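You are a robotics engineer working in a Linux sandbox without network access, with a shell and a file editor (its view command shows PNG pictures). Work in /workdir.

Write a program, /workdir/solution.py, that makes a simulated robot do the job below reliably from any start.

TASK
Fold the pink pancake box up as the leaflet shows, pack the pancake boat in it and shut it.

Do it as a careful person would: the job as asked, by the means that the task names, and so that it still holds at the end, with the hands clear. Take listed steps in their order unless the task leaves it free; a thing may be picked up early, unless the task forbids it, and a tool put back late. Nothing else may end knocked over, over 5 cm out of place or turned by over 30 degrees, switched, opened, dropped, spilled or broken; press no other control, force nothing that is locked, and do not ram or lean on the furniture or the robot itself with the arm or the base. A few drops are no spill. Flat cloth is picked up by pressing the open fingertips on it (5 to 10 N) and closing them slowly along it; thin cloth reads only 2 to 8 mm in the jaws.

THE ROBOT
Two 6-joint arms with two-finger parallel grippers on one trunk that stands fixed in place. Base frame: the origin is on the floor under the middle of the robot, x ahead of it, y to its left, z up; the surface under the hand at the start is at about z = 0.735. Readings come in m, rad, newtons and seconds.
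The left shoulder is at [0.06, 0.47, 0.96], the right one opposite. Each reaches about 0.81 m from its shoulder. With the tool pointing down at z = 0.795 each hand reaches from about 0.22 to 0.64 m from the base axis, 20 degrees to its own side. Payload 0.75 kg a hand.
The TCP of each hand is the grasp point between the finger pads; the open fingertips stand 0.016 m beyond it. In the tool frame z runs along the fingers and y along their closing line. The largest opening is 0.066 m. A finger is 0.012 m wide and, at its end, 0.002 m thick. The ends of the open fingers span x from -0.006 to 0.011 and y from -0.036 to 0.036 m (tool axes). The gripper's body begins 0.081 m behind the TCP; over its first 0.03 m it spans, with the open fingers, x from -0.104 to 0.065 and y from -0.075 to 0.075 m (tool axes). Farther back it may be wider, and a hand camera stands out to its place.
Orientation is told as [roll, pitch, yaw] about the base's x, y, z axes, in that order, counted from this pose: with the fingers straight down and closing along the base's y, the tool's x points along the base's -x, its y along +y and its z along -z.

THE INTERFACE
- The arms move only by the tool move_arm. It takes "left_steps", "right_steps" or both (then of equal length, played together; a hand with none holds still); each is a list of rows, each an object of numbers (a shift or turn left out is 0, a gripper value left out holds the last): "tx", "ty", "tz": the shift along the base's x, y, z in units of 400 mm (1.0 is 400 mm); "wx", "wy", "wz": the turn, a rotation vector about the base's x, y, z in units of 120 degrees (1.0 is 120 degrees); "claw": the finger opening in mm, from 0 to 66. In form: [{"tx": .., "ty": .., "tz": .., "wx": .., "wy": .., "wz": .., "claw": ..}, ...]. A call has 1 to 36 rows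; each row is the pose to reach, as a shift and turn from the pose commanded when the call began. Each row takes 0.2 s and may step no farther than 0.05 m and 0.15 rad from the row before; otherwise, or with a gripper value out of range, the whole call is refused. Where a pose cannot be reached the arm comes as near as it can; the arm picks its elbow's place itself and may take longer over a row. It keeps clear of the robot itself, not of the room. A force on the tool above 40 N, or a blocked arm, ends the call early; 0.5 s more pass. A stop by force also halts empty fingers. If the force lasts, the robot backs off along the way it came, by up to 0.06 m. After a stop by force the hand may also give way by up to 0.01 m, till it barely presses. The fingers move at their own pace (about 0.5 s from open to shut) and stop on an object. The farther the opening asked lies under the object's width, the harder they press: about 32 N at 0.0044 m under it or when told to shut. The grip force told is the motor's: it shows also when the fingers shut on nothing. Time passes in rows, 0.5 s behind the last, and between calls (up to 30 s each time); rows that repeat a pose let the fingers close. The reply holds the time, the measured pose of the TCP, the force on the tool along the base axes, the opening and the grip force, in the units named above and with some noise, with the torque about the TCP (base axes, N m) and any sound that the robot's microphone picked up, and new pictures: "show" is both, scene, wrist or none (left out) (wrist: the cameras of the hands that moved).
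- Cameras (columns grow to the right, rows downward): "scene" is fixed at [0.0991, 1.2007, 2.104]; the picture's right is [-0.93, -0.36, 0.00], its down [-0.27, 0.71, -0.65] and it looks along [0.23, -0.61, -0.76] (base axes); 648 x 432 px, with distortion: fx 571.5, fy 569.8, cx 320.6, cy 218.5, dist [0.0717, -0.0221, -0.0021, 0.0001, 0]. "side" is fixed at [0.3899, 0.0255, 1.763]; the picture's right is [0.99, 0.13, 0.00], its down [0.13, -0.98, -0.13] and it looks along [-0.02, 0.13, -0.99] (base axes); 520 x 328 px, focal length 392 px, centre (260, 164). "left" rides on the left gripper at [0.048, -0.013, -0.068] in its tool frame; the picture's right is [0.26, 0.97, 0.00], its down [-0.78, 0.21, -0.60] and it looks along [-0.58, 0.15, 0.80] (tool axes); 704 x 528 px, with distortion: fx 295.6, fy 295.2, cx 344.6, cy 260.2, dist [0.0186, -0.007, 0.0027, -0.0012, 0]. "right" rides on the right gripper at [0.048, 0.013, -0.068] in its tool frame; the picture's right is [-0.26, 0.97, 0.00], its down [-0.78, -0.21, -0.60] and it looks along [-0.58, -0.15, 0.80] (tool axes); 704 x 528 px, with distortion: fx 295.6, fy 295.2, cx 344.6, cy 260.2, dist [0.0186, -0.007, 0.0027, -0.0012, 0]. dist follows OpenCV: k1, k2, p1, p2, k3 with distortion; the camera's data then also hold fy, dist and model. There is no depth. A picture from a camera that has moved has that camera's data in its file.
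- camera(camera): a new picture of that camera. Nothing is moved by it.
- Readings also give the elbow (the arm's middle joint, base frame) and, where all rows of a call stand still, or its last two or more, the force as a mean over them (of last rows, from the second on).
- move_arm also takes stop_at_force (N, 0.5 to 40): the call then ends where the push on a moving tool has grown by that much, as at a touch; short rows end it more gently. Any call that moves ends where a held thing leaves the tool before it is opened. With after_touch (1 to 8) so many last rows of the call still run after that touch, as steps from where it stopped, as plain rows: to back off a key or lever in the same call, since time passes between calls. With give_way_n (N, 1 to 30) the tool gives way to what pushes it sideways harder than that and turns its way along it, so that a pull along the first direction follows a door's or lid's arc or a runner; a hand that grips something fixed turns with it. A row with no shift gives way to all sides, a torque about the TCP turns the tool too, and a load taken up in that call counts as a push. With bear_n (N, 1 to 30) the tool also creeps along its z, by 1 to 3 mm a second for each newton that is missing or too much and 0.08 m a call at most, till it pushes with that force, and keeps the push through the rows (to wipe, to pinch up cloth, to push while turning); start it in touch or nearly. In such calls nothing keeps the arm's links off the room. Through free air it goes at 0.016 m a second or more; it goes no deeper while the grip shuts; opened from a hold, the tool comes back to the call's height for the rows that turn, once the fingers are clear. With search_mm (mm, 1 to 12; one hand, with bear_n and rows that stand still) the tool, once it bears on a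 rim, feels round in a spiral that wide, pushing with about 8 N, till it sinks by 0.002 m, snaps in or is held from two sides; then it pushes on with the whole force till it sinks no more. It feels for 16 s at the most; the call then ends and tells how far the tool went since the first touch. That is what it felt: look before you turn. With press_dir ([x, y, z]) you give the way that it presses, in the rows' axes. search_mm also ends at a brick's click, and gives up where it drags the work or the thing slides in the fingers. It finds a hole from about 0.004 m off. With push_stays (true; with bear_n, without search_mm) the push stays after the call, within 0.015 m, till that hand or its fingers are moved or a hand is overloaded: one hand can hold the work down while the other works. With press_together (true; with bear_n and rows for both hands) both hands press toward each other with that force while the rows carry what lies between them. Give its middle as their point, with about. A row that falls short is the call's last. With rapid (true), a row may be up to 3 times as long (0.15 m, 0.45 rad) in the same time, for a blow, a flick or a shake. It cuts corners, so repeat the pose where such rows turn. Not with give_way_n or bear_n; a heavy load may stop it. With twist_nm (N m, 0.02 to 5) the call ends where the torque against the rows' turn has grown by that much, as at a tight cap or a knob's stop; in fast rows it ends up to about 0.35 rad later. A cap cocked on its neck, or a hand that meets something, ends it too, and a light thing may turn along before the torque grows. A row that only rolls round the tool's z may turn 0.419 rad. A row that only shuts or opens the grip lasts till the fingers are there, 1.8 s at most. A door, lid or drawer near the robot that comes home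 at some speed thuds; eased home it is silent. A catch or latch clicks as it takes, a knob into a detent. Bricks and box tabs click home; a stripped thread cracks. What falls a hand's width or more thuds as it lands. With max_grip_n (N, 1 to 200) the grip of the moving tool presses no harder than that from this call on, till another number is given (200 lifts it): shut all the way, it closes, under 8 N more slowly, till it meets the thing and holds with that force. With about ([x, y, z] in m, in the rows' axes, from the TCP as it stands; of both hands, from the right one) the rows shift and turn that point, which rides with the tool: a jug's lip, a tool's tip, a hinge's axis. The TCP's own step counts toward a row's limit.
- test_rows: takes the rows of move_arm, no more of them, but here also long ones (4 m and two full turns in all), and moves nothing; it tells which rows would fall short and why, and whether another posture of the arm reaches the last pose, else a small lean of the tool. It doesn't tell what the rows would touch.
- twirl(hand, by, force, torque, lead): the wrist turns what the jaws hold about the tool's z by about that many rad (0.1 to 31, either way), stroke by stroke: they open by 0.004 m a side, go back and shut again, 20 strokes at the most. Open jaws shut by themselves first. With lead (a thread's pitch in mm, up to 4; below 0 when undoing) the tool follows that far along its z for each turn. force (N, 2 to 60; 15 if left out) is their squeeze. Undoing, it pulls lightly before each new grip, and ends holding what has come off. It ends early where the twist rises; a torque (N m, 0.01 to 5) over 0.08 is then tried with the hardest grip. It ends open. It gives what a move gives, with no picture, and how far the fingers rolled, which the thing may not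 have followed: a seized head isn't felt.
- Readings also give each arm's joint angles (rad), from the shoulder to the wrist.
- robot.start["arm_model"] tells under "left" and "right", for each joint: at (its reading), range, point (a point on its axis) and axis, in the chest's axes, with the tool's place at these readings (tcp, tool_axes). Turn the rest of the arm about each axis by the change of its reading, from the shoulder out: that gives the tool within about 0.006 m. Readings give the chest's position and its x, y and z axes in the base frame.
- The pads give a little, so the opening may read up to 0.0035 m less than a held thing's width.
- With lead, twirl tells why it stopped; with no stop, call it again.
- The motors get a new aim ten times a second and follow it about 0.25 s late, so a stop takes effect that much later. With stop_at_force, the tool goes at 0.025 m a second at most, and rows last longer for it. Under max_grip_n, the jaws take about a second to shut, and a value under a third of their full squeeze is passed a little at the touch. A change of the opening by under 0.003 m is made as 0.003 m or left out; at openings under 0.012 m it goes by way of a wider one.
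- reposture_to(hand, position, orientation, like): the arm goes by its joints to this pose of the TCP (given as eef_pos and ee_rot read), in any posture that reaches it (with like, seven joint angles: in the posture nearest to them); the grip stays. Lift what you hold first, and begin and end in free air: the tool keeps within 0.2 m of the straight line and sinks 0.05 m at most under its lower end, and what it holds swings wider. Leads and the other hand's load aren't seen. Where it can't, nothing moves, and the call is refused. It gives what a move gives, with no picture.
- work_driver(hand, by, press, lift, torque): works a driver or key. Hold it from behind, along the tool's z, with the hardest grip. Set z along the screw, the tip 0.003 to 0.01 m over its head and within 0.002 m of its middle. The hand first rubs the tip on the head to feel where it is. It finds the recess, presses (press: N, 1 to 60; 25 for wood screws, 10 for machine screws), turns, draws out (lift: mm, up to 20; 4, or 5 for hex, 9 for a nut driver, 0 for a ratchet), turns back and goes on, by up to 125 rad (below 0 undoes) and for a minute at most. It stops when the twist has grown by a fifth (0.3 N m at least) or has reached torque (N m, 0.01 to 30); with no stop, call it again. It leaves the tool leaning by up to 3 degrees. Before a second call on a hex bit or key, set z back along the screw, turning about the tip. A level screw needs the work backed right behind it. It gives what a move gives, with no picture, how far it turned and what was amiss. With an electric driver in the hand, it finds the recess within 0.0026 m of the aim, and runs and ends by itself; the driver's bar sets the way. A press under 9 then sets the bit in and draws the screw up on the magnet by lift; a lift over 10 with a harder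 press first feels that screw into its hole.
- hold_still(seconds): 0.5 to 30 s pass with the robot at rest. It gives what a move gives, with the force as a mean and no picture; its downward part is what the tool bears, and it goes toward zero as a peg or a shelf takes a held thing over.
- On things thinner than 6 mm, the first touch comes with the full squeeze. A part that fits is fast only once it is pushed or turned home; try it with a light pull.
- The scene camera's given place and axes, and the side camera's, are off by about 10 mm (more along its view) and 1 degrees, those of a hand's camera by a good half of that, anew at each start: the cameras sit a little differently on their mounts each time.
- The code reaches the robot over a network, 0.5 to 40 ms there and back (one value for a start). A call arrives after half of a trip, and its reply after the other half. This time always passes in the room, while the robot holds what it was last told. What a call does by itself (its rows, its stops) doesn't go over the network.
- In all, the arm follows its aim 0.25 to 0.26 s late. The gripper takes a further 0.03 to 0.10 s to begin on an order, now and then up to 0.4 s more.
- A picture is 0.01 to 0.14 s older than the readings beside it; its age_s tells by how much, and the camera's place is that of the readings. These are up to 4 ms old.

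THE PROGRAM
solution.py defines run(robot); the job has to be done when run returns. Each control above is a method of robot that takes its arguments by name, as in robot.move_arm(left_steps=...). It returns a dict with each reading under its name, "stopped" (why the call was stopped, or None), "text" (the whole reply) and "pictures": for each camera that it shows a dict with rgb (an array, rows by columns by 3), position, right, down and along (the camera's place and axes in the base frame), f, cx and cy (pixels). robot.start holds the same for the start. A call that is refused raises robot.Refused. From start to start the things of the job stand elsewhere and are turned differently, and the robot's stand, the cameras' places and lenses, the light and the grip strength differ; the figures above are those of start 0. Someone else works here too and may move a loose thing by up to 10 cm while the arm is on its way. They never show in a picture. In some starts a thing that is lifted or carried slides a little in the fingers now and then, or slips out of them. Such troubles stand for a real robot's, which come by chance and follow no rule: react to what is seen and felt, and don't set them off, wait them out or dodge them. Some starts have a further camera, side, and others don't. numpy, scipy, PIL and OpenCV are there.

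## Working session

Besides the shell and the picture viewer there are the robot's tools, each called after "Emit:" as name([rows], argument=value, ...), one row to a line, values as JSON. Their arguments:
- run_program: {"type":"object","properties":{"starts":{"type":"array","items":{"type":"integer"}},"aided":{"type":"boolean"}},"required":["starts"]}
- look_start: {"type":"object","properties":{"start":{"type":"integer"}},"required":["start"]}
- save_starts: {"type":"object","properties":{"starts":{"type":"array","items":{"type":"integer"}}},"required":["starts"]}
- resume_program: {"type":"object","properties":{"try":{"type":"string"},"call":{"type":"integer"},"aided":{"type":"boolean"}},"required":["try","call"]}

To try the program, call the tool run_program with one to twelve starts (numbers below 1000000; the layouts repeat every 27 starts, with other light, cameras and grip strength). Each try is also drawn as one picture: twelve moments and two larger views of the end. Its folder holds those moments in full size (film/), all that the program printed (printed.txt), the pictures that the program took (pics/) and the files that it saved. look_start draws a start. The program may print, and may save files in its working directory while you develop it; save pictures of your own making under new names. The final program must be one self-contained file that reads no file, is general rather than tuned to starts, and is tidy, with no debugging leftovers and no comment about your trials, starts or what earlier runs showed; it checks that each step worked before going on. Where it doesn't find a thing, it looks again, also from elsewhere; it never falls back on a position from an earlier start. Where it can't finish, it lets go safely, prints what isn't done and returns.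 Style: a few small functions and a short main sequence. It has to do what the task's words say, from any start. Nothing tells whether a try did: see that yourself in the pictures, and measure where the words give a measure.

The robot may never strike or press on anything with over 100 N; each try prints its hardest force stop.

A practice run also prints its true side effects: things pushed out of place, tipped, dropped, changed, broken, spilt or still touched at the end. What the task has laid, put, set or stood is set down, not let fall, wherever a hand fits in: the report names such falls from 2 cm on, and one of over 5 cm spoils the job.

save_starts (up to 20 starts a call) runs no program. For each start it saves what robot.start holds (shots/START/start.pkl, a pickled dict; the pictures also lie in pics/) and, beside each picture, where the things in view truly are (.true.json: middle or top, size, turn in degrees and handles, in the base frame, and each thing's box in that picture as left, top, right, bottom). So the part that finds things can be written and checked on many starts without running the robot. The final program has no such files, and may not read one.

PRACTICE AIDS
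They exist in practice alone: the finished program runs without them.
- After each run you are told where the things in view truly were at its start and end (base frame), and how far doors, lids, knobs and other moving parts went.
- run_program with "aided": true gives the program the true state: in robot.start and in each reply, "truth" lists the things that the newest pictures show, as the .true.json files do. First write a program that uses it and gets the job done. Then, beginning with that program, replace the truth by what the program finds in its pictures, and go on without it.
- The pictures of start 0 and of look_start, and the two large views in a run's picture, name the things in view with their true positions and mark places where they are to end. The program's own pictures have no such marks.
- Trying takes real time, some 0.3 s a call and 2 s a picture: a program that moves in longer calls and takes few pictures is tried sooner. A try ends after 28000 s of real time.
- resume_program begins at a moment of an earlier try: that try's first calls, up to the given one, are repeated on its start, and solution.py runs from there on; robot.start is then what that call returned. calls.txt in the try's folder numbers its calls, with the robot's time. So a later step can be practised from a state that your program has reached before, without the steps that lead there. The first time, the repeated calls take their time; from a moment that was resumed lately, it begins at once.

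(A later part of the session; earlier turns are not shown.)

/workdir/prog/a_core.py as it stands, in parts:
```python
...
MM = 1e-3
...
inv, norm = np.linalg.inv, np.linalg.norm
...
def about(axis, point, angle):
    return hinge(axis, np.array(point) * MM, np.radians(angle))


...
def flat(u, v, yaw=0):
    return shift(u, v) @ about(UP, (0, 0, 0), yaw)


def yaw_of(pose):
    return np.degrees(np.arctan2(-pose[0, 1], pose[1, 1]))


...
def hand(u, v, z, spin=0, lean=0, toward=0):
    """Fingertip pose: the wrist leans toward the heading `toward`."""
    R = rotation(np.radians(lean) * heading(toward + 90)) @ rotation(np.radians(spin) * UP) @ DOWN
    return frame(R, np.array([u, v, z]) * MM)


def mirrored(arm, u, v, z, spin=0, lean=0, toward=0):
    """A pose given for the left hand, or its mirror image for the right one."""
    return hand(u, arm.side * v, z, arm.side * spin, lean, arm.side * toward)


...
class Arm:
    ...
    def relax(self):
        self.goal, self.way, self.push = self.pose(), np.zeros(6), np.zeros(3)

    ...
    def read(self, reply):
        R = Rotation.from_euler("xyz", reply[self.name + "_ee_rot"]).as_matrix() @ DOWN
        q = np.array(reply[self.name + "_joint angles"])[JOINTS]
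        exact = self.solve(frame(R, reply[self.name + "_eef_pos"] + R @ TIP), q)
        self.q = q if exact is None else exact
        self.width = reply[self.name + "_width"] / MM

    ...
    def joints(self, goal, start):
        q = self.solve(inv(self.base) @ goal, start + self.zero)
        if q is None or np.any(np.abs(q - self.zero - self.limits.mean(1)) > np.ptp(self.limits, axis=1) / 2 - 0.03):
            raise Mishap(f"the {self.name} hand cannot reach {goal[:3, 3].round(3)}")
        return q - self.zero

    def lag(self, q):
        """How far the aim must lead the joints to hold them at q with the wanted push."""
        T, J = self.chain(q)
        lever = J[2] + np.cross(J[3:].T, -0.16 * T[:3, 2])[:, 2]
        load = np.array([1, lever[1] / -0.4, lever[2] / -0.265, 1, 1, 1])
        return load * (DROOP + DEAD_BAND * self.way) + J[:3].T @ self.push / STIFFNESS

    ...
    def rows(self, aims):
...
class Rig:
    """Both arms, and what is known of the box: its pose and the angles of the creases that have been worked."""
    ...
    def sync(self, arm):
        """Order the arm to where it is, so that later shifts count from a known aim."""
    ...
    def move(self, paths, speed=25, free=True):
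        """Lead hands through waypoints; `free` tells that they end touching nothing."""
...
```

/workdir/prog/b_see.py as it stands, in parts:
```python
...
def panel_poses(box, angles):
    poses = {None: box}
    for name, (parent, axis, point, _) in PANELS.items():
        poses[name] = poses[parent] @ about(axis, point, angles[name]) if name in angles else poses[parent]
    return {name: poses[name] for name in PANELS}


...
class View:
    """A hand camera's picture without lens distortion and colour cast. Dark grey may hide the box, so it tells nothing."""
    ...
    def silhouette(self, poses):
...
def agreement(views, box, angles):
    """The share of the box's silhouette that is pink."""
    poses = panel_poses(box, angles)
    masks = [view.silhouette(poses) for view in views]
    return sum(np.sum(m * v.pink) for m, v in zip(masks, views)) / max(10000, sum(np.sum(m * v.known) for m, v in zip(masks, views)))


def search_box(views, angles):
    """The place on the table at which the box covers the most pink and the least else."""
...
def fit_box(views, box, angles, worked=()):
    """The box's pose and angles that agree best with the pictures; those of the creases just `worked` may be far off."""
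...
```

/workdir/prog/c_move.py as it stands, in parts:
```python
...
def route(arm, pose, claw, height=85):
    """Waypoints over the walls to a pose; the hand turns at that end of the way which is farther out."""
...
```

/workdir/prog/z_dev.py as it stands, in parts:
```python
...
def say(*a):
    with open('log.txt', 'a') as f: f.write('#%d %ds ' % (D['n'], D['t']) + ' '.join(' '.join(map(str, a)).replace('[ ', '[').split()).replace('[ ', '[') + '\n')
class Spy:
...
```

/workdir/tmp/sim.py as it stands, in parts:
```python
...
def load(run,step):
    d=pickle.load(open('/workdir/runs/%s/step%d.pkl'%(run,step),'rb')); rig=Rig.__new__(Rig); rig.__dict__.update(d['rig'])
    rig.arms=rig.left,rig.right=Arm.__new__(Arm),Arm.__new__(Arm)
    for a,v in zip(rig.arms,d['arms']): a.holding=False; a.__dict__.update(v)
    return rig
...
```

```bash
cd /workdir; cat prog/e_lid.py prog/f_main.py; echo ------; cat prog/z_dev.py; echo -----; cat prog/x.py | head -30; cat mk.sh sm.sh lg.sh
```

```text
# ---------------------------------------------------------------- the boat

PARK = flat(480, -260, 90)
GRIP_HEIGHT = 10


def find_boat(rig, arm):
    for x, y in ((400, -215), (400, -330), (380, -100), (300, -250)):
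        rig.move({arm: route(arm, hand(x, y, 260, 0, 10, 220), 66)})
        boat = spot_boat(rig.look(arm))
        if boat is not None:
            return boat
    raise Unfinished("the boat is not to be seen")


def grip_on(arm, boat):
    """The hand's pose on the boat, in the boat's frame: it leans along the boat as far as the arm's reach needs."""
    for lean in (0, 12, -12, 22, -22, 30, -30):
        grip = hand(0, 0, GRIP_HEIGHT, 0, lean, 0)
        if arm.reaches(boat @ grip) and arm.reaches(boat @ shift(-25, 0, 50) @ grip):
            return grip
    raise Unfinished("the boat is out of reach")


def take_boat(rig, arm, boat):
    """Look at the boat from close by and grip it lightly across its middle; gives its pose and the grip."""
    for _ in range(4):
        grip = grip_on(arm, boat)
        rig.move({arm: route(arm, boat @ shift(-25, 0, 50) @ grip, 66, 60)})
        seen = spot_boat(rig.look(arm))
        seen = find_boat(rig, arm) if seen is None else min(seen, seen @ flat(0, 0, 180), key=lambda T: norm(gap(T, boat)[1]))
        steady, boat = near(seen, boat, 12, 6), seen
        if steady:
            rig.move({arm: [raised(boat @ grip, 38)]})
            rig.settle(arm)
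            rig.move({arm: [boat @ grip]}, 8)
            rig.settle(arm)
            rig.grip(arm, 0, max_grip_n=5)
            rig.wait(1)
            check_boat(arm)
            return boat, grip
    raise Mishap("the boat does not stay where it was seen")


def check_boat(arm):
    if not 42 < arm.width < 58:
        raise Mishap("the boat is not in the hand")
    arm.holding = True


def carry(rig, arm, boat, grip, places):
    """Lead the boat through places and set it down at the last; if the way is blocked, bring it back."""
    try:
        rig.move({arm: [place @ grip for place in places[:-1]]}, 15)
        rig.settle(arm)
        check_boat(arm)
        rig.move({arm: [places[-1] @ grip]}, 5)
    except Mishap:
        if 42 < arm.width < 58:
            height = arm.goal[2, 3] / MM
            rig.move({arm: [lifted(places[1] @ grip, height), lifted(boat @ grip, height), boat @ grip]}, 10)
        raise
    rig.settle(arm)
    rig.grip(arm, 58, max_grip_n=200)


def park_boat(rig, arm):
    """Set the boat aside, so that the blank has room."""
    for _ in range(4):
        boat = find_boat(rig, arm)
        if near(boat, PARK, 20, 25):
            return
        try:
            boat, grip = take_boat(rig, arm, boat)
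            carry(rig, arm, boat, grip, [raised(boat, 15), raised(blend(boat, PARK, 0.5), 15), raised(PARK, 15), PARK])
            leave(rig, arm)
        except Mishap as mishap:
            recover(rig, mishap)
    raise Unfinished("the boat is in the blank's way")


def fetch_tray(rig):
    """Bring the open tray back, should it have been moved."""
    if rig.angles["lid"] < 0 and not near(rig.box, TRAY_PLACE, 14, 5):
        arm = rig.left if rig.box[1, 3] > 0 else rig.right
        hold_side(rig, arm)
        let_go(rig, arm, 28)
        inspect(rig)


def pack(rig, arm):
    """Carry the boat in from the side, leaning away from the lid, and check that it stands in the box."""
    def over(u, v, z):
        return rig.box @ hand(u, v, z, 90, 12, 180) @ inv(hand(0, 0, GRIP_HEIGHT))
    fetch_tray(rig)
    boat, grip = take_boat(rig, arm, find_boat(rig, arm))
    way = [raised(boat, 15), over(-10, -265, 32), over(-10, -210, 32), over(-5, -200, 88), over(3, -3, 88), over(13, -3, 60), over(13, -3, 18.5)]
    carry(rig, arm, boat, grip, way)
    rig.move({arm: [over(13, -3, 45) @ grip, over(0, -30, 100) @ grip]}, 12)
    seen = spot_boat(rig.look(arm), CARD)
    rig.move({arm: [over(-30, -150, 120) @ grip]})
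    if seen is None or norm(gap(seen, rig.box)[0]) > 30 * MM:
        raise Mishap("the boat is not in the box")


# ---------------------------------------------------------------- the lid

def tuck_frame(lid, angle):
    return lid_frame(lid) @ about([0, -1, 0], [59, 0, 174.3], angle)


def on_wing(arm, angle, lid, off=0):
    return lid_frame(lid) @ about(arm.side * UP, [59, 86.9 * arm.side, 0], angle) @ mirrored(arm, 59, 114, 139 + off, -90, 12, 90)


def swing_wings(rig):
    """Pinch both wings, swing them in and lower the lid until they stand between the side walls."""
    def swung(arm, share):
        angle = np.interp(share, [0.3, 1], [rig.angles.get(arm.name + " wing", 0), 91])
        return on_wing(arm, angle, np.interp(share, [0, 0.3], [rig.angles["lid"], 0]))
    for arm in rig.arms:
        travel(rig, arm, shift(v=48 * arm.side) @ swung(arm, 0), 60)
    both(rig, lambda arm: [swung(arm, 0)] + [at(swung(arm, 0), claw=0)] * 3, 10)
    for arm in rig.arms:
        check_pinch(arm)
    both(rig, lambda arm: [at(swung(arm, k), -4 * UP) for k in np.linspace(0, 1, 11)], 8)
    both(rig, lambda arm: [at(on_wing(arm, 91, a), -4 * UP) for a in range(5, 56, 5)], 6)


def tuck_wings(rig, arm):
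    """Fold the wings in; then press the lid further down, so that it no longer springs up far enough to let them out."""
    def release(arm):
        pose = on_wing(arm, 91, 55)
        away = [shift(v=v * arm.side) @ on_wing(arm, 91, 55, 45) for v in (0, 0, 60)]
        rig.move({arm: placed(rig, [at(pose, claw=14), pose, *away, mirrored(arm, -20, 160, 130, 0, 12, 90)])}, 12)

    def on_lid(angle):
        return mirrored(arm, *(lid_frame(angle) @ shift(61.5, 0, 145))[:3, 3] / MM + (0, 20, 0), -30, 20, 90)
    fetch_tray(rig)
    swing_wings(rig)
    release(arm)
    travel(rig, arm, on_lid(46), 0, 150)
    work(rig, arm, [at(on_lid(56), -2 * UP)], 3)
    release(rig.other(arm))
    work(rig, arm, [at(on_lid(a), -4 * UP) for a in (62, 68, 74)], 4)
    rig.wait(6)
    work(rig, arm, [on_lid(a) for a in range(68, 35, -8)], 6)


def crease_tuck(rig, arm):
    """Pinch the tuck flap from the side and bend it over."""
    def grip(angle, lid=50):
        return tuck_frame(lid, angle) @ mirrored(arm, 59, 70, 200, 90, 90, 90)
    tuck = rig.angles.get("tuck", 0)
    first = grip(tuck, rig.angles["lid"])
    rig.move({arm: placed(rig, [mirrored(arm, -40, 180, 150, 20, 10, 90), at(first @ shift(z=-45), claw=50)])})
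    rig.settle(arm)
    work(rig, arm, [first], 10)
    rig.grip(arm, 0)
    check_pinch(arm)
    work(rig, arm, [grip(a) for a in np.linspace(tuck, 100, 8)], 8)
    rig.wait(8)
    work(rig, arm, [grip(80), grip(60)], 8)
    let_go(rig, arm, 16, 45)
    rig.move({arm: placed(rig, [mirrored(arm, -30, 160, 190, -20, 30, 90)])})


def astride(arm, lid, tuck, on_tuck=36, force=0):
    """Waypoint with one fingertip on the outside of the tuck flap and one on the lid, pushing toward the lid's crease."""
    tips = [(tuck_frame(lid, tuck) @ shift(60.5, 0, 174.3 + on_tuck))[:3, 3], (lid_frame(lid) @ shift(60.5, 0, 146))[:3, 3]]
    y, middle = unit(tips[1] - tips[0]), (tips[0] + tips[1]) / 2
    x = np.cross(y, heading(90 * arm.side))
    z = -np.sign(x[2]) * x * np.cos(np.radians(25)) - heading(90 * arm.side) * np.sin(np.radians(25))
    y = y * -np.sign(np.cross(y, z)[2])
    return at(frame(np.transpose([np.cross(y, z), y, z]), middle), force * unit((59, 0, 59.6) - tips[0] / MM), norm(tips[1] - tips[0]) / MM)


def lower_lid(rig, arm):
    """Fold the tuck flap under the lid between the fingers, let it down behind the front wall and press the lid home."""
    def press(lid, force):
        spot = (lid_frame(lid) @ shift(61, 0, 146))[:3, 3]
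        pose = frame(p=spot) @ about([0, 1, 0], [0, 0, 0], -8) @ mirrored(arm, 0, 0, 0, -90, 20, 90)
        return at(finger(pose, np.sign(pose[0, 1]), 60), -force * UP, 60)
    lid, tuck = rig.angles["lid"], rig.angles["tuck"]
    travel(rig, arm, raised(astride(arm, lid, tuck)[0], 20), 66, 170)
    work(rig, arm, [astride(arm, 50, a, 36, np.interp(a, [tuck, 110], [0, 4])) for a in np.linspace(tuck, 110, 5)], 3)
    work(rig, arm, [astride(arm, 50, a, 36, 4) for a in (120, 130, 140, 150)], 3)
    rig.wait(6)
    work(rig, arm, [astride(arm, a, 140, 34, 3) for a in (55, 60, 66, 72)], 5)
    work(rig, arm, [astride(arm, 73, 120, 30, 2), astride(arm, 74, 104, 22, 1), astride(arm, 75, 85, 18)], 5)
    work(rig, arm, [press(76, 3), press(90, 5), press(90, 12)], 4)
    rig.wait(10)
    leave(rig, arm, 120)


def shut(rig, arm):
    other = rig.other(arm)
    hold(rig, other, mirrored(other, 10, 94.5, 62, 0, 38, 90))
    inspect(rig)
    if rig.angles.get("tuck", 0) < 45 or rig.angles["lid"] > 58:
        crease_tuck(rig, arm)
        inspect(rig, {"lid": 52, "tuck": 52})
    lower_lid(rig, arm)
    leave(rig, other, 120)

# ---------------------------------------------------------------- the job

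def recover(rig, reason):
    print("Letting go:", reason)
    for arm in sorted(rig.arms, key=lambda arm: (arm.holding, -arm.push[2])):
        with suppress(Mishap):
            rig.grip(arm, arm.claw, max_grip_n=200)
            let_go(rig, arm, min(66, arm.width + 24), 0)
        for retreat in (arm.goal @ shift(z=-50), raised(arm.goal, 50), raised(arm.goal, 25)):
            with suppress(Mishap):
                rig.move({arm: [retreat, lifted(retreat, 90)]}, 12, free=False)
                break


def achieve(rig, step, arm, expected, slack=20):
    """Do a step until the pictures show the first of the `expected` angles reached, but for `slack`."""
    for _ in range(3):
        try:
            step(rig, arm)
            smooth = True
        except Mishap as mishap:
            recover(rig, mishap)
            smooth = False
        inspect(rig, expected)
        if smooth and all(abs(rig.angles[name] - expected[name]) < slack for name in list(expected)[:1]):
            return
    raise Unfinished(f"{step.__name__.replace('_', ' ')} failed three times")


def lay_out(rig):
    """Find the blank, clear the boat away and bring the blank to where both hands reach all of it."""
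    for arm in rig.arms:
        rig.sync(arm)
        arm.relax()
    find_box(rig)
    calibrate(rig)
    park_boat(rig, rig.right)
    for _ in range(3):
        inspect(rig)
        slide(rig, FLAT_PLACE)
        if calibrate(rig) == len(CALIBRATION_VIEWS):
            return inspect(rig)
    raise Unfinished("the pictures of the blank do not agree")


def fold_tray(rig):
    left, right = rig.arms
    for arm in right, left:
        achieve(rig, fold_back_ear, arm, {arm.name + " back ear": 103})
    achieve(rig, bend_back, left, {"back": 34}, 12)
    slide(rig, TRAY_PLACE)
    achieve(rig, fold_front, right, {"front": 96, "left front ear": -45, "right front ear": -45})
    for arm in right, left:
        achieve(rig, fold_front_ear, arm, {arm.name + " front ear": 101})
    for arm in right, left:
        locked = side_angles(arm, LOCKED, LOCKED, LOCKED)
        achieve(rig, fold_side, arm, locked)
        rig.angles.update(locked)


def fill(rig):
    achieve(rig, pack, rig.right, {})


def close(rig):
    achieve(rig, tuck_wings, rig.right, {"lid": 56, "left wing": 86, "right wing": 86}, 16)
    achieve(rig, shut, rig.left, {"lid": 90, "tuck": 90}, 8)


def run(robot):
    rig, stages = Rig(robot), [lay_out, fold_tray, fill, close]
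    try:
        while stages:
            stages[0](rig)
            stages.pop(0)
        print("The boat is packed and the box is shut.")
    except (Mishap, Unfinished, robot.Refused) as reason:
        print("Not done:", ", ".join(stage.__name__.replace("_", " ") for stage in stages))
        recover(rig, reason)
------


# ================================================================ DEV ONLY
import pickle, os, time, traceback, sys
np.set_printoptions(suppress=True, linewidth=170)
D = dict(n=0, t=0, truth={}, W=None, step=0, skip=0, stop=99, shots=0)
NAME = {'outer wall': 'wall', 'wall top': 'rim', 'inner wall': 'lining', 'lid wing': 'wing', 'front wall': 'front', 'back wall': 'back', 'tuck flap': 'tuck'}
def short(n): return ''.join({'left':'L','right':'R','front':'f','back':'b','ear':'E','wall':'W','rim':'R','lining':'I','wing':'G'}.get(w, w) for w in n.split())
def say(*a):
    with open('log.txt', 'a') as f: f.write('#%d %ds ' % (D['n'], D['t']) + ' '.join(' '.join(map(str, a)).replace('[ ', '[').split()).replace('[ ', '[') + '\n')
class Spy:
    def __init__(s, robot): s.r = robot; s.start = robot.start; s.Refused = robot.Refused
    def __getattr__(s, k):
        f = getattr(s.r, k)
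        def g(**kw):
            r = f(**kw); D['n'] += 1; D['t'] = r.get('t', D['t'])
            if k != 'camera': D['truth'] = {}; D['reply'] = {k: v for k, v in r.items() if k != 'pictures'}
            for t in r.get('truth', []): D['truth'][t['name']] = t
            for l in r['text'].split('\n'):
                if l.startswith('heard'): say('SOUND', l[:100])
            if r.get('stopped'): say('STOPPED', where(), str(r['stopped'])[:200])
            for key in r:
                if 'out of reach' in key: say('REACH', where(), key[:150], r[key])
            return r
        return g
def where(): return '/'.join('%s:%d' % (f.name, f.lineno) for f in traceback.extract_stack() if f.name in STEPS)
def true_box():
    T = D['truth']; b = T.get('pink pancake box')
    if b is None: return None
    yaw = np.radians(b['yaw'] + 90); ys = []
    for n, s in (('left outer wall', 0), ('right outer wall', np.pi), ('front wall', -np.pi / 2), ('back wall', np.pi / 2)):
        t = T.get('pink pancake box ' + n)
        if t: ys.append((np.arctan2(t['axis'][1], t['axis'][0]) + s - yaw + np.pi) % (2 * np.pi) - np.pi)
    return flat(b['centre'][0] / MM, b['centre'][1] / MM, np.degrees(yaw + (np.mean(ys) if ys else 0)))
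def true_angles():
    out = {}
    for n, t in D['truth'].items():
        if 'now' in t and n.startswith('pink'):
            n = n[17:]
            for a, b in NAME.items(): n = n.replace(a, b)
            out[n] = t['now']
    return out
def pose_text(T): return '%.0f,%.0f,%.1f' % (*T[:2, 3] / MM, yaw_of(T))
def report(rig, tag, expected=()):
    s, B, A = 'box ' + pose_text(rig.box), true_box(), true_angles()
    if B is not None and D['W'] is not None:
        E = inv(D['W'] @ B) @ rig.box; s += ' err %.1f,%.1f,%.1f' % (*E[:2, 3] / MM, yaw_of(E))
        if D['truth']['pink pancake box']['tilt']: s += ' TILT %s' % D['truth']['pink pancake box']['tilt']
    last = D.setdefault('last', {})
    for n in PANELS:
        e, t = rig.angles.get(n, 0), A.get(n)
        if n in expected or (t is not None and (abs(e - t) > 8 or abs(t - last.get(n, 0)) > 8)):
            s += ' %s=%.0f' % (short(n), e) + ('' if t is None else '(%.0f)' % t)
        if t is not None: last[n] = t
    say(tag, s)
def state(rig, tag='', cams=('side',)):
    for c in cams: rig.robot.camera(camera=c if c in rig.robot.start['pictures'] or c != 'side' else 'scene')
    s, B = '', true_box()
    if B is not None and D['W'] is not None: s = 'moved ' + pose_text(inv(rig.box) @ D['W'] @ B) + ' t%s' % D['truth']['pink pancake box']['tilt']
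    last = D.setdefault('last2', {})
    for n, t in true_angles().items():
        if abs(t - last.get(n, 0)) > 2: s += ' %s=%.0f' % (short(n), t); last[n] = t
    for a in rig.arms:
        R = rig.box[:3, :3].T
        s += ' |%s %s e%s F%s w%.1f' % (a.name[0], ((inv(rig.box) @ a.pose())[:3, 3] / MM).round().astype(int), (R @ gap(a.goal, a.pose())[0] / MM).round().astype(int), np.round(D['reply'][a.name + '_wrist_force']).astype(int), a.width)
    say('  ' + tag, s)
_look, _agreement, _inspect, _calibrate, _add, _spot, _achieve, _slide, _recover, _park, _check = Rig.look, agreement, inspect, calibrate, Calibration.add, spot_boat, achieve, slide, recover, park_boat, check_boat
def look(s, arm):
    p = s.robot.camera(camera=arm.name)['pictures'][arm.name]; v = View(p, arm)
    v.raw = dict(p, rgb=cv2.imencode('.jpg', p['rgb'], [1, 97, cv2.IMWRITE_JPEG_SAMPLING_FACTOR, cv2.IMWRITE_JPEG_SAMPLING_FACTOR_444])[1], balance=arm.balance, camera=v.camera, q=v.q, width=v.width, arm=arm.name); return v
Rig.look = look
def agreement(views, box, angles):
    D['agree'], D['views'] = _agreement(views, box, angles), views; return D['agree']
def inspect(rig, expected=()):
    before = rig.box, dict(rig.angles); _inspect(rig, expected)
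    report(rig, 'see[%s] %.2f' % (where().split('/')[-1].split(':')[0], D['agree']), expected); B = true_box()
    if B is not None and D['W'] is not None:
        pickle.dump(dict(views=[v.raw for v in D['views']], before=before, expected=expected, box=D['W'] @ B, angles={**D['last']}, got=(rig.box, rig.angles)), open('see%03d.pkl' % D['n'], 'wb'))
def add(s, view):
    c = _add(s, view); D['counts'].setdefault(s.arm.name, []).append(int(c)); return c
Calibration.add = add
def calibrate(rig):
    D['counts'] = {}; r = _calibrate(rig); B = true_box()
    if B is not None: D['W'] = rig.box @ inv(B)
    say('cal', *D['counts'].values(), 'box', pose_text(rig.box), '' if B is None else 'true ' + pose_text(B)); return r
def spot_boat(view, floor=0):
    b, t = _spot(view, floor), D['truth'].get('pancake boat'); s = 'boat ' + ('None' if b is None else pose_text(b))
    if t and D['W'] is not None:
        T = D['W'] @ flat(t['centre'][0] / MM, t['centre'][1] / MM, t['yaw'])
        if b is not None: E = inv(b) @ T; s += ' err %.1f,%.1f,%.0f' % (*-E[:2, 3] / MM, (yaw_of(E) + 90) % 180 - 90)
        else: s += ' true ' + pose_text(T)
        if t['tilt']: s += ' TILT %s' % t['tilt']
    pickle.dump(dict(view=view.raw, floor=floor), open('boat%03d.pkl' % D['n'], 'wb')); say(s); return b
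def check_boat(arm): say('boat width %.1f' % arm.width); _check(arm)
def recover(rig, reason): say('RECOVER', reason); _recover(rig, reason)
def counted(f):
    def g(rig, *a):
        if 'lay_out' in where() or 'achieve' in where(): return f(rig, *a)
        D['step'] += 1
        if D['step'] < D['skip']: return
        if D['step'] == D['skip']: rig.angles = dict(D['angles0'])
        robot, rig.robot = rig.robot, None
        pickle.dump(dict(D={k: D[k] for k in ('n', 'W', 'step', 'last', 'stage')}, rig={k: v for k, v in rig.__dict__.items() if k not in ('arms', 'left', 'right')}, arms=[x.__dict__ for x in rig.arms]), open('step%d.pkl' % D['step'], 'wb')); rig.robot = robot
        if D['step'] > D['stop']: raise SystemExit
        say('STEP', D['step'], getattr(a[0], '__name__', 'slide')); f(rig, *a)
    return g
achieve, slide = counted(_achieve), counted(_slide)
STEPS = 'tuck_in press_lid swing_wings lay_out calibrate drag slide park_boat take_boat carry pack prise overfold fold_back_ear bend_back lift_front fold_front fold_front_ear hold_back hold_side lift_side roll_side press_tabs fold_side set_lid_back tuck_wings crease_tuck lower_lid shut recover achieve'.split()
RESUME, STOP = None, 99
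def run(robot):
    D['stop'] = STOP; stages = [lay_out, fold_tray, fill, close]
    if RESUME:
        d = pickle.load(open('/workdir/runs/%s/step%d.pkl' % RESUME, 'rb')); rig = Rig.__new__(Rig); rig.__dict__.update(d['rig'])
        rig.arms = rig.left, rig.right = Arm.__new__(Arm), Arm.__new__(Arm)
        for a, v in zip(rig.arms, d['arms']): a.holding = False; a.__dict__.update(v)
        D['angles0'] = dict(rig.angles); rig.robot = Spy(robot); D.update(d['D']); D['skip'], D['step'] = D['step'], 0; stages = stages[1:]
    else: rig = Rig(Spy(robot))
    try:
        for stage in stages: D['stage'] = stage.__name__; stage(rig)
        say('DONE')
    except (Mishap, Unfinished, robot.Refused) as reason:
        say('FAILED', where(), reason); recover(rig, reason)
    except SystemExit: say('STOP')
    except Exception: say('CRASH', traceback.format_exc()[-600:])
-----
def st(rig, arm, tag): state(rig, tag + ' g%.0f' % D['reply'][arm.name + '_gripper_force'], (arm.name,))
def roll_side(rig, arm):
    way = [upright(arm, *step) for step in ROLL]
    travel(rig, arm, way[0][0], way[0][2])
    work(rig, arm, way[:11], 5); st(rig, arm, 'r9')
    work(rig, arm, way[11:], 5)
    work(rig, arm, [upright(arm, 82, 14, 0, 18), upright(arm, 89, 14, 0, 13)], 3)
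    rig.grip(arm, 0, max_grip_n=10); st(rig, arm, 'shut')
    work(rig, arm, [upright(arm, 95.5, 14), at(upright(arm, 95.5, 11)[0], -8 * UP)], 1.5)
    rig.wait(1); st(rig, arm, 'push')
    rig.grip(arm, 14, max_grip_n=200)
    let_go(rig, arm, 24, 62)
#!/bin/sh
# mk.sh [extra dev files in prog/]
cd /workdir/prog; cat a_core.py b_see.py c_move.py d_fold.py e_lid.py f_main.py "$@" > ../solution.py; python3 -m py_compile ../solution.py
#!/bin/sh
# sm.sh [run number]: compact summary
cd /workdir/runs; n=${1:-$(ls -d */ | tail -1 | cut -c1-3)}; for d in ${n}_*; do python3 /workdir/tmp/sm.py $d; done
#!/bin/sh
# lg.sh [grep] [run number]
cd /workdir/runs; n=${2:-$(ls -d */ | tail -1 | cut -c1-3)}; for d in ${n}_*; do echo "== $d"; grep -E "${1:-.}" $d/log.txt; done
```

```bash
cd /workdir; : > prog/x.py; ./mk.sh; ls shots | tr '\n' ' '; ls shots/31 shots/31/pics; cat tmp/dry.py; nproc; cat shots/31/pics/*left.true.json | head -60
```

```text
0 1 10 101 102 103 104 105 106 107 108 109 11 110 111 112 113 114 115 116 117 12 13 14 15 16 17 18 19 2 20 21 22 23 24 25 26 3 31 4 5 58 6 7 8 85 9 shots/31:
pics
start.pkl

shots/31/pics:
000_left.json
000_left.png
000_left.true.json
000_right.json
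000_right.png
000_right.true.json
000_scene.json
000_scene.png
000_scene.true.json
000_side.json
000_side.png
000_side.true.json
"""Dry run with a fake robot: reach, limits, hand-hand, hand-stand, hand-box clearance. usage: dry.py starts..."""
import sys,pickle,os,json,glob,inspect as I
for f in 'a_core b_see c_move d_fold e_lid f_main'.split(): exec(compile(open(f'/workdir/prog/{f}.py').read(),f,'exec'))
PARTS=[((-38,-75,-125),(12,75,-90)),((-107,-21,-150),(-38,21,-105)),((12,-25,-110),(62,25,-75)),((-35,-30,-220),(25,30,-125)),((-25,-45,-90),(18,45,-55))]
G=np.concatenate([np.stack(np.meshgrid(*[np.linspace(a,b,5) for a,b in zip(lo,hi)]),-1).reshape(-1,3) for lo,hi in PARTS])*MM
PN='rail housing camera wrist knuckle'.split(); INFO={}
def dist(p):
    d=[]
    for n,(lo,hi) in zip(PN,PARTS):
        o=np.maximum(np.array(lo)-p,p-np.array(hi)); e=np.where(o.max(1)>0,norm(np.maximum(o,0),axis=1),o.max(1)); d.append((e.min(),n,e.argmin()))
    m=min(d); INFO['last']=m[1:]; return m[0]
def where(): return '/'.join([f.function for f in I.stack(0) if f.filename[1]=='_' and f.function not in('move','achieve','run','travel','work','settle')][:2][::-1])
warn={}; S={}
def play(self,aims,**o):
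    n=max(len(a) for a in aims.values()); w=where(); S['rows']+=n+3
    pts=np.concatenate([apply(T,PANELS[k][3]) for k,T in panel_poses(self.box,self.angles).items()])
    def note(k,v,lim,txt=''):
        if v<lim: warn[w,k]=min(warn.get((w,k),(999,)),(round(v),txt))
    for i in range(n):
        for arm,a in aims.items():
            arm.aim=a[min(i,len(a)-1)][0]; arm.q=arm.aim-arm.lag(arm.aim)-arm.trim; c=a[min(i,len(a)-1)][1]
            arm.width=c if c>0 else (48.5 if 'boat' in w or 'carry' in w else 1.8)
            P=arm.pose(); g=apply(P,G)/MM
            note(arm.name[0]+' stand',np.maximum(g[:,0]-172,g[:,2]-125).min(),3); note(arm.name[0]+' table',g[:,2].min(),8)
            d=dist(apply(inv(P),pts)/MM); note(arm.name[0]+' box',d,int(os.environ.get('BOX',6)),INFO['last'][0]+'@'+str(np.int32(apply(inv(self.box),pts[INFO['last'][1]])/MM)))
            note(arm.name[0]+' reach',606-norm(apply(inv(arm.base)@P,[0,0,-.216])-arm.points[1])/MM,12); note(arm.name[0]+' q5',np.degrees(arm.q[4]),16); lim=np.degrees(np.minimum(arm.q-arm.limits[:,0],arm.limits[:,1]-arm.q)); note(arm.name[0]+' limit',lim.min(),6,'q%d'%(lim.argmin()+1))
        A,B=self.left.pose(),self.right.pose(); d=dist(apply(inv(A)@B,G)/MM); i=INFO['last']; note('hands',d,int(os.environ.get('HANDS',12)),'L'+i[0]+'/R'+PN[i[1]//125]+'@'+str(np.int32(apply(inv(self.box)@B,G[i[1]])/MM))); d=dist(apply(inv(B)@A,G)/MM); i=INFO['last']; note('hands',d,int(os.environ.get('HANDS',12)),'R'+i[0]+'/L'+PN[i[1]//125]+'@'+str(np.int32(apply(inv(self.box)@A,G[i[1]])/MM)))
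    for arm,a in aims.items():
        r=arm.rows(a); P=np.array([[x[k] for k in('tx','ty','tz')] for x in r])*.4
        if len(P)>1 and norm(np.diff(P,axis=0),axis=1).max()>.05: note('LONG',0,1)
Rig.play=play; Rig.sync=lambda s,a:None; Rig.look=lambda s,a:None
def wait(s,t): S['rows']+=5*t
Rig.wait=wait
Arm.lag=lambda s,q:np.zeros(6); Arm.learn=lambda s,b:None
Calibration.add=lambda s,v:100
def find_box(rig): rig.box=S['box']
def measure(views,box,angles,expected): return box,{**angles,**expected}
scan_angle=lambda v,b,a,n:a[n]; agreement=lambda *a:1
spot_boat=lambda v,floor=0:S['boat']
_carry,_drag,_press,_hb=carry,drag,press_tabs,hold_back
def carry(rig,arm,boat,grip,places): _carry(rig,arm,boat,grip,places); S['boat']=places[-1]
def drag(rig,goal): _drag(rig,goal); rig.box=goal
def press_tabs(rig,arm): rig.angles.update(side_angles(arm,90,90,90)); _press(rig,arm); rig.clicks+=2
def hold_back(rig,arm): _hb(rig,arm); rig.angles['back']=90
class Fake: Refused=KeyboardInterrupt
for s in map(int,sys.argv[1:]):
    r=Fake(); r.start=pickle.load(open(f'/workdir/shots/{s}/start.pkl','rb'))
    T={x['name']:x for f in glob.glob(f'/workdir/shots/{s}/pics/*.true.json') for x in json.load(open(f))['things']}
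    b,o=T['pink pancake box'],T['pancake boat']
    S.update(rows=0,box=flat(*np.array(b['centre'][:2])/MM,b['yaw']+90),boat=flat(*np.array(o['centre'][:2])/MM,o['yaw']%180)); warn.clear()
    if os.environ.get('LAY'):
        try: lay_out(Rig(r))
        except (Mishap,Unfinished) as e: print('FAIL',e)
    else: run(r)
    print(s,'%ds'%(S['rows']/5),'; '.join(f'{w} {k} {v[0]} {v[1]}' for (w,k),v in warn.items()))
2
{"time_s": 0.0, "things": [{"name": "pink pancake box", "centre": [0.341, 0.18, 0.736], "size": [0.196, 0.118, 0.003], "yaw": -69.0, "tilt": 0, "foot_top_z": [0.735, 0.738], "box": [-5, -11, 219, 34]}, {"name": "pancake boat", "centre": [0.49, -0.142, 0.753], "size": [0.146, 0.056, 0.036], "yaw": -173.0, "tilt": 0, "foot_top_z": [0.735, 0.771]}, {"name": "pink pancake box inside", "top": [0.345, 0.182, 0.738], "size": [0.152, 0.091], "yaw": -69.0}, {"name": "pink pancake box left lid wing", "centre": [0.468, 0.343, 0.736], "handles": [[0.473, 0.366, 0.736]], "moves": "turns", "axis": [0.94, 0.35, 0.0], "pivot": [0.473, 0.322, 0.736], "now": 0.0, "shut_open": [90.0, 0.0], "box": [262, 78, 334, 190]}, {"name": "pink pancake box left back ear", "centre": [0.38, 0.324, 0.736], "handles": [[0.369, 0.342, 0.736]], "moves": "turns", "axis": [0.94, 0.35, 0.0], "pivot": [0.391, 0.3, 0.736], "now": 0.0, "shut_open": [90.0, 0.0], "box": [248, -11, 328, 69]}, {"name": "pink pancake box right inner wall", "centre": [0.408, 0.001, 0.736], "handles": [[0.416, -0.019, 0.736]], "moves": "turns", "axis": [-0.94, -0.35, 0.0], "pivot": [0.398, 0.028, 0.736], "now": 0.0, "shut_open": [90.0, 0.0]}, {"name": "pink pancake box right wall top", "centre": [0.397, 0.031, 0.736], "moves": "turns", "axis": [-0.94, -0.35, 0.0], "pivot": [0.396, 0.034, 0.736], "now": 0.0, "shut_open": [90.0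, 0.0]}, {"name": "pink pancake box right front ear", "centre": [0.303, 0.036, 0.736], "handles": [[0.314, 0.018, 0.736]], "moves": "turns", "axis": [-0.94, -0.35, 0.0], "pivot": [0.291, 0.06, 0.736], "now": -0.0, "shut_open": [90.0, 0.0]}, {"name": "pink pancake box right outer wall", "centre": [0.386, 0.061, 0.736], "moves": "turns", "axis": [-0.94, -0.35, 0.0], "pivot": [0.376, 0.088, 0.736], "now": -0.0, "shut_open": [90.0, 0.0], "box": [-22, -10, 23, 45]}, {"name": "pink pancake box lid", "centre": [0.505, 0.241, 0.736], "moves": "turns", "axis": [0.35, -0.94, 0.0], "pivot": [0.451, 0.221, 0.736], "now": -0.0, "shut_open": [90.0, 0.0], "box": [80, 74, 295, 202]}, {"name": "pink pancake box left wall top", "centre": [0.285, 0.33, 0.736], "moves": "turns", "axis": [0.94, 0.35, 0.0], "pivot": [0.286, 0.327, 0.736], "now": 0.0, "shut_open": [90.0, 0.0]}, {"name": "pink pancake box left outer wall", "centre": [0.297, 0.3, 0.736], "moves": "turns", "axis": [0.94, 0.35, 0.0], "pivot": [0.307, 0.272, 0.736], "now": -0.0, "shut_open": [90.0, 0.0]}, {"name": "pink pancake box left inner wall", "centre": [0.274, 0.36, 0.736], "handles": [[0.267, 0.379, 0.736]], "moves": "turns", "axis": [0.94, 0.35, 0.0], "pivot": [0.284, 0.333, 0.736], "now": 0.0, "shut_open": [90.0, 0.0]}, {"name": "pink pancake box back wall", "centre": [0.424, 0.211, 0.736], "moves": "turns", "axis": [0.35, -0.94, 0.0], "pivot": [0.396, 0.201, 0.736], "now": -0.0, "shut_open": [90.0, 0.0], "box": [24, -11, 271, 110]}, {"name": "pink pancake box right back ear", "centre": [0.465, 0.097, 0.736], "handles": [[0.469, 0.076, 0.736]], "moves": "turns", "axis": [-0.94, -0.35, 0.0], "pivot": [0.458, 0.122, 0.736], "now": 0.0, "shut_open": [90.0, 0.0], "box": [-23, 36, 70, 109]}, {"name": "pink pancake box tuck flap",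 "centre": [0.582, 0.27, 0.736], "handles": [[0.599, 0.277, 0.736]], "moves": "turns", "axis": [0.35, -0.94, 0.0], "pivot": [0.558, 0.261, 0.736], "now": -0.0, "shut_open": [90.0, 0.0], "box": [229, 197, 297, 246]}]}
```

```bash
cd /workdir; cat > tmp/find.py <<'E'
import sys,pickle,os,json,glob,time
for f in 'a_core b_see c_move d_fold e_lid f_main'.split(): exec(compile(open(f'/workdir/prog/{f}.py').read(),f,'exec'))
cv2.setNumThreads(1)
class Fake: pass
for s in map(int,sys.argv[1:]):
    r=Fake(); r.start=pickle.load(open(f'/workdir/shots/{s}/start.pkl','rb'))
    T={x['name']:x for f in glob.glob(f'/workdir/shots/{s}/pics/*.true.json') for x in json.load(open(f))['things']}
    b=T['pink pancake box']; B=flat(*np.array(b['centre'][:2])/MM,b['yaw']+90)
    rig=Rig(r); t=time.time()
    views=[View(r.start['pictures'][a.name],a) for a in rig.arms]
    box,ang=fit_box(views,search_box(views,{}),{})
    E=inv(B)@box; P=panel_poses(box,{})
    ms=[v.silhouette(P) for v in views]
    print(s,'err %.0f,%.0f,%.0f'%(*E[:2,3]/MM,yaw_of(E)),'agree %.2f'%agreement(views,box,{}),'cover %.2f'%(sum(np.sum(m*v.pink) for m,v in zip(ms,views))/sum(v.pink.sum() for v in views)),'px',[int(np.sum(m*v.pink)/1000) for m,v in zip(ms,views)],'%.1fs'%(time.time()-t),flush=True)
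E
export OMP_NUM_THREADS=1; (python3 tmp/find.py $(seq 0 22) > tmp/f1.txt &  python3 tmp/find.py 23 24 25 26 31 58 85 $(seq 101 117) > tmp/f2.txt; wait); cat tmp/f1.txt tmp/f2.txt
```

```text
0 err -8,4,0 agree 0.98 cover 0.81 px [71, 49] 1.0s
1 err 24,15,0 agree 0.98 cover 0.77 px [77, 50] 1.0s
2 err -6,-6,2 agree 0.99 cover 0.81 px [72, 52] 1.0s
3 err 1,-2,-1 agree 0.99 cover 0.76 px [45, 55] 1.0s
4 err 12,-1,1 agree 0.98 cover 0.79 px [77, 55] 1.1s
5 err 5,-11,3 agree 0.99 cover 0.74 px [63, 51] 1.0s
6 err 16,26,-0 agree 0.96 cover 0.69 px [68, 48] 1.0s
7 err 8,15,-2 agree 0.98 cover 0.78 px [83, 37] 1.0s
8 err 6,33,2 agree 0.97 cover 0.70 px [72, 46] 1.1s
9 err -9,11,4 agree 0.98 cover 0.72 px [72, 57] 1.0s
10 err -2,2,1 agree 0.98 cover 0.74 px [66, 49] 1.0s
11 err -8,-47,-0 agree 0.92 cover 0.72 px [65, 48] 1.1s
12 err 8,11,-3 agree 0.98 cover 0.75 px [68, 54] 1.0s
13 err -5,-1,-0 agree 0.99 cover 0.76 px [54, 63] 1.0s
14 err 14,-5,-2 agree 0.92 cover 0.77 px [87, 21] 1.0s
15 err -4,-1,1 agree 0.98 cover 0.72 px [61, 67] 1.1s
16 err 10,-4,-2 agree 0.96 cover 0.79 px [71, 65] 1.1s
17 err 22,-28,2 agree 1.00 cover 0.65 px [69, 0] 0.9s
18 err -1,-1,-1 agree 1.00 cover 0.71 px [65, 0] 1.0s
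19 err -10,2,-2 agree 0.98 cover 0.78 px [85, 57] 1.1s
20 err -6,-9,-3 agree 0.96 cover 0.76 px [84, 64] 1.0s
21 err -20,-10,-4 agree 1.00 cover 0.74 px [77, 0] 0.9s
22 err 2,1,1 agree 0.97 cover 0.76 px [79, 70] 1.0s
23 err 11,11,-1 agree 0.97 cover 0.76 px [85, 38] 1.0s
24 err 8,-10,6 agree 0.95 cover 0.78 px [54, 60] 1.0s
25 err 7,-6,1 agree 0.99 cover 0.84 px [84, 43] 1.0s
26 err 18,4,2 agree 0.97 cover 0.80 px [61, 58] 1.0s
31 err 14,-1,2 agree 0.98 cover 0.77 px [56, 65] 1.1s
58 err 4,-2,1 agree 0.95 cover 0.62 px [63, 55] 1.1s
85 err 1,2,-4 agree 0.96 cover 0.65 px [64, 55] 1.0s
101 err 2,-13,-2 agree 0.94 cover 0.78 px [61, 62] 1.0s
102 err -23,-2,-4 agree 0.99 cover 0.80 px [77, 32] 1.0s
103 err 3,3,-1 agree 0.94 cover 0.77 px [73, 44] 1.0s
104 err 1,-12,1 agree 0.96 cover 0.72 px [82, 62] 1.0s
105 err -14,21,1 agree 0.94 cover 0.81 px [67, 52] 1.1s
106 err -3,-24,2 agree 0.97 cover 0.77 px [71, 30] 1.0s
107 err 24,4,2 agree 0.98 cover 0.78 px [70, 58] 1.1s
108 err -3,1,-1 agree 0.99 cover 0.75 px [69, 0] 0.9s
109 err 19,15,-0 agree 0.95 cover 0.63 px [77, 55] 1.1s
110 err 3,-11,2 agree 0.98 cover 0.72 px [63, 59] 1.1s
111 err 9,-0,-1 agree 0.99 cover 0.53 px [51, 0] 0.9s
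112 err 13,-2,1 agree 0.96 cover 0.76 px [89, 54] 0.9s
113 err 6,-10,3 agree 0.98 cover 0.75 px [84, 50] 1.1s
114 err 19,17,1 agree 0.94 cover 0.73 px [57, 49] 1.1s
115 err 5,13,-3 agree 0.96 cover 0.79 px [87, 40] 1.0s
116 err 10,24,2 agree 0.98 cover 0.80 px [101, 60] 1.0s
117 err -7,5,4 agree 0.97 cover 0.76 px [81, 64] 1.0s
```

```bash
cd /workdir; grep -h -E "STOPPED|REACH|RECOVER|FAILED" runs/064_start{28,30,33,53}/log.txt | cut -c1-260 | head -20; cat tmp/marg.py
```

```text
#143 321s REACH achieve:1202/bend_back:838 left hand out of reach, approached as far as the arm can row 30 (row 30: the arm would meet the robot's body; short by 0.005 m and 0.07 rad)
#145 322s RECOVER left hand out of reach, approached as far as the arm can
#150 332s REACH achieve:1205/recover:1357/recover:1193 left hand out of reach, approached as far as the arm can row 10 (row 10: the arm would meet the robot's body; short by 0.003 m and 0.0 rad)
#168 369s REACH achieve:1202/bend_back:838 left hand out of reach, approached as far as the arm can row 30 (row 30: the arm would meet the robot's body; short by 0.005 m and 0.07 rad)
#170 371s RECOVER left hand out of reach, approached as far as the arm can
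#188 415s REACH achieve:1202/bend_back:838 left hand out of reach, approached as far as the arm can row 28 (row 28: the arm would meet the robot's body; short by 0.004 m and 0.07 rad)
#190 416s RECOVER left hand out of reach, approached as far as the arm can
#199 434s FAILED bend back failed three times
#199 434s RECOVER bend back failed three times
#134 318s REACH achieve:1202/bend_back:838 left hand out of reach, approached as far as the arm can row 30 (row 30: the arm would meet the robot's body; short by 0.004 m and 0.052 rad)
#136 319s RECOVER left hand out of reach, approached as far as the arm can
#141 329s REACH achieve:1205/recover:1357/recover:1193 left hand out of reach, approached as far as the arm can row 11 (row 11: the arm would meet the robot's body; short by 0.004 m and 0.0 rad)
#159 368s REACH achieve:1202/bend_back:838 left hand out of reach, approached as far as the arm can row 30 (row 30: the arm would meet the robot's body; short by 0.003 m and 0.052 rad)
#161 370s RECOVER left hand out of reach, approached as far as the arm can
#179 414s REACH achieve:1202/bend_back:838 left hand out of reach, approached as far as the arm can row 28 (row 28: the arm would meet the robot's body; short by 0.003 m and 0.052 rad)
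#181 415s RECOVER left hand out of reach, approached as far as the arm can
#190 433s FAILED bend back failed three times
#190 433s RECOVER bend back failed three times
#150 326s REACH achieve:1202/bend_back:838 left hand out of reach, approached as far as the arm can row 30 (row 30: the arm would meet the robot's body; short by 0.004 m and 0.052 rad)
#152 328s RECOVER left hand out of reach, approached as far as the arm can
src=open('/workdir/tmp/dry.py').read().split("class Fake")[0]
src=src.replace("/MM,12); lim","/MM,30); lim").replace("lim.min(),6,","lim.min(),10,").replace("g[:,2]-125).min(),3)","g[:,2]-125).min(),22)")
exec(src)
class Fake: Refused=KeyboardInterrupt; start=pickle.load(open('/workdir/shots/10/start.pkl','rb'))
for a in sys.argv[1:]:
    TRAY_PLACE=flat(*eval(a)); rig=Rig(Fake); rig.box=FLAT_PLACE; S.update(rows=0,boat=PARK); warn.clear()
    try: fold_tray(rig); fill(rig); close(rig)
    except Exception as e: print('FAIL',e)
    print(a,'; '.join(f'{w.split("/")[-1] if w.split("/")[-1] not in ("hold","leave","let_go","grip") else w} {k} {v[0]}' for (w,k),v in warn.items() if k.split()[-1] in ('reach','limit','stand')))
```

```bash
cd /workdir; cat > prog/x.py <<'E'
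def run(robot):
    rig = Rig(Spy(robot))
    for arm in rig.arms: rig.sync(arm); arm.relax()
    arm = rig.left
    rig.move({rig.right: route(rig.right, hand(330, -200, 200), 66, 200)})
    rig.move({arm: route(arm, hand(380, 120, 150), 66, 150)})
    def probe(tag, poses, vals):
        q, aims = arm.q, []
        for p in poses:
            try: q = arm.joints(p, q)
            except Mishap: break
            aims.append((q + arm.lag(q), 0))
        r = robot.test_rows(left_steps=arm.rows(aims))
        m = re.search(r'[Rr]ows? (\d+)', r['text'])
        say(tag, len(aims), 'first bad', vals[int(m[1]) - 1] if m else None, r['text'][:200].replace('\n', ' ') if tag.startswith('298,0') else '')
    A = list(range(40, 111, 2))
    for x, y in ((298, 0), (322, 0), (322, 45), (335, 45), (322, 80)):
        for u, z, lean in ((89, 36.5, 28), (96, 28, 33)):
            probe('%d,%d l%d' % (x, y, lean), [flat(x, y) @ about([0, -1, 0], [59, 0, 1.5], a) @ mirrored(arm, u, 95, z, 0, lean, 0) for a in A], A)
E
./mk.sh z_dev.py x.py
```

```text
(no output)
```

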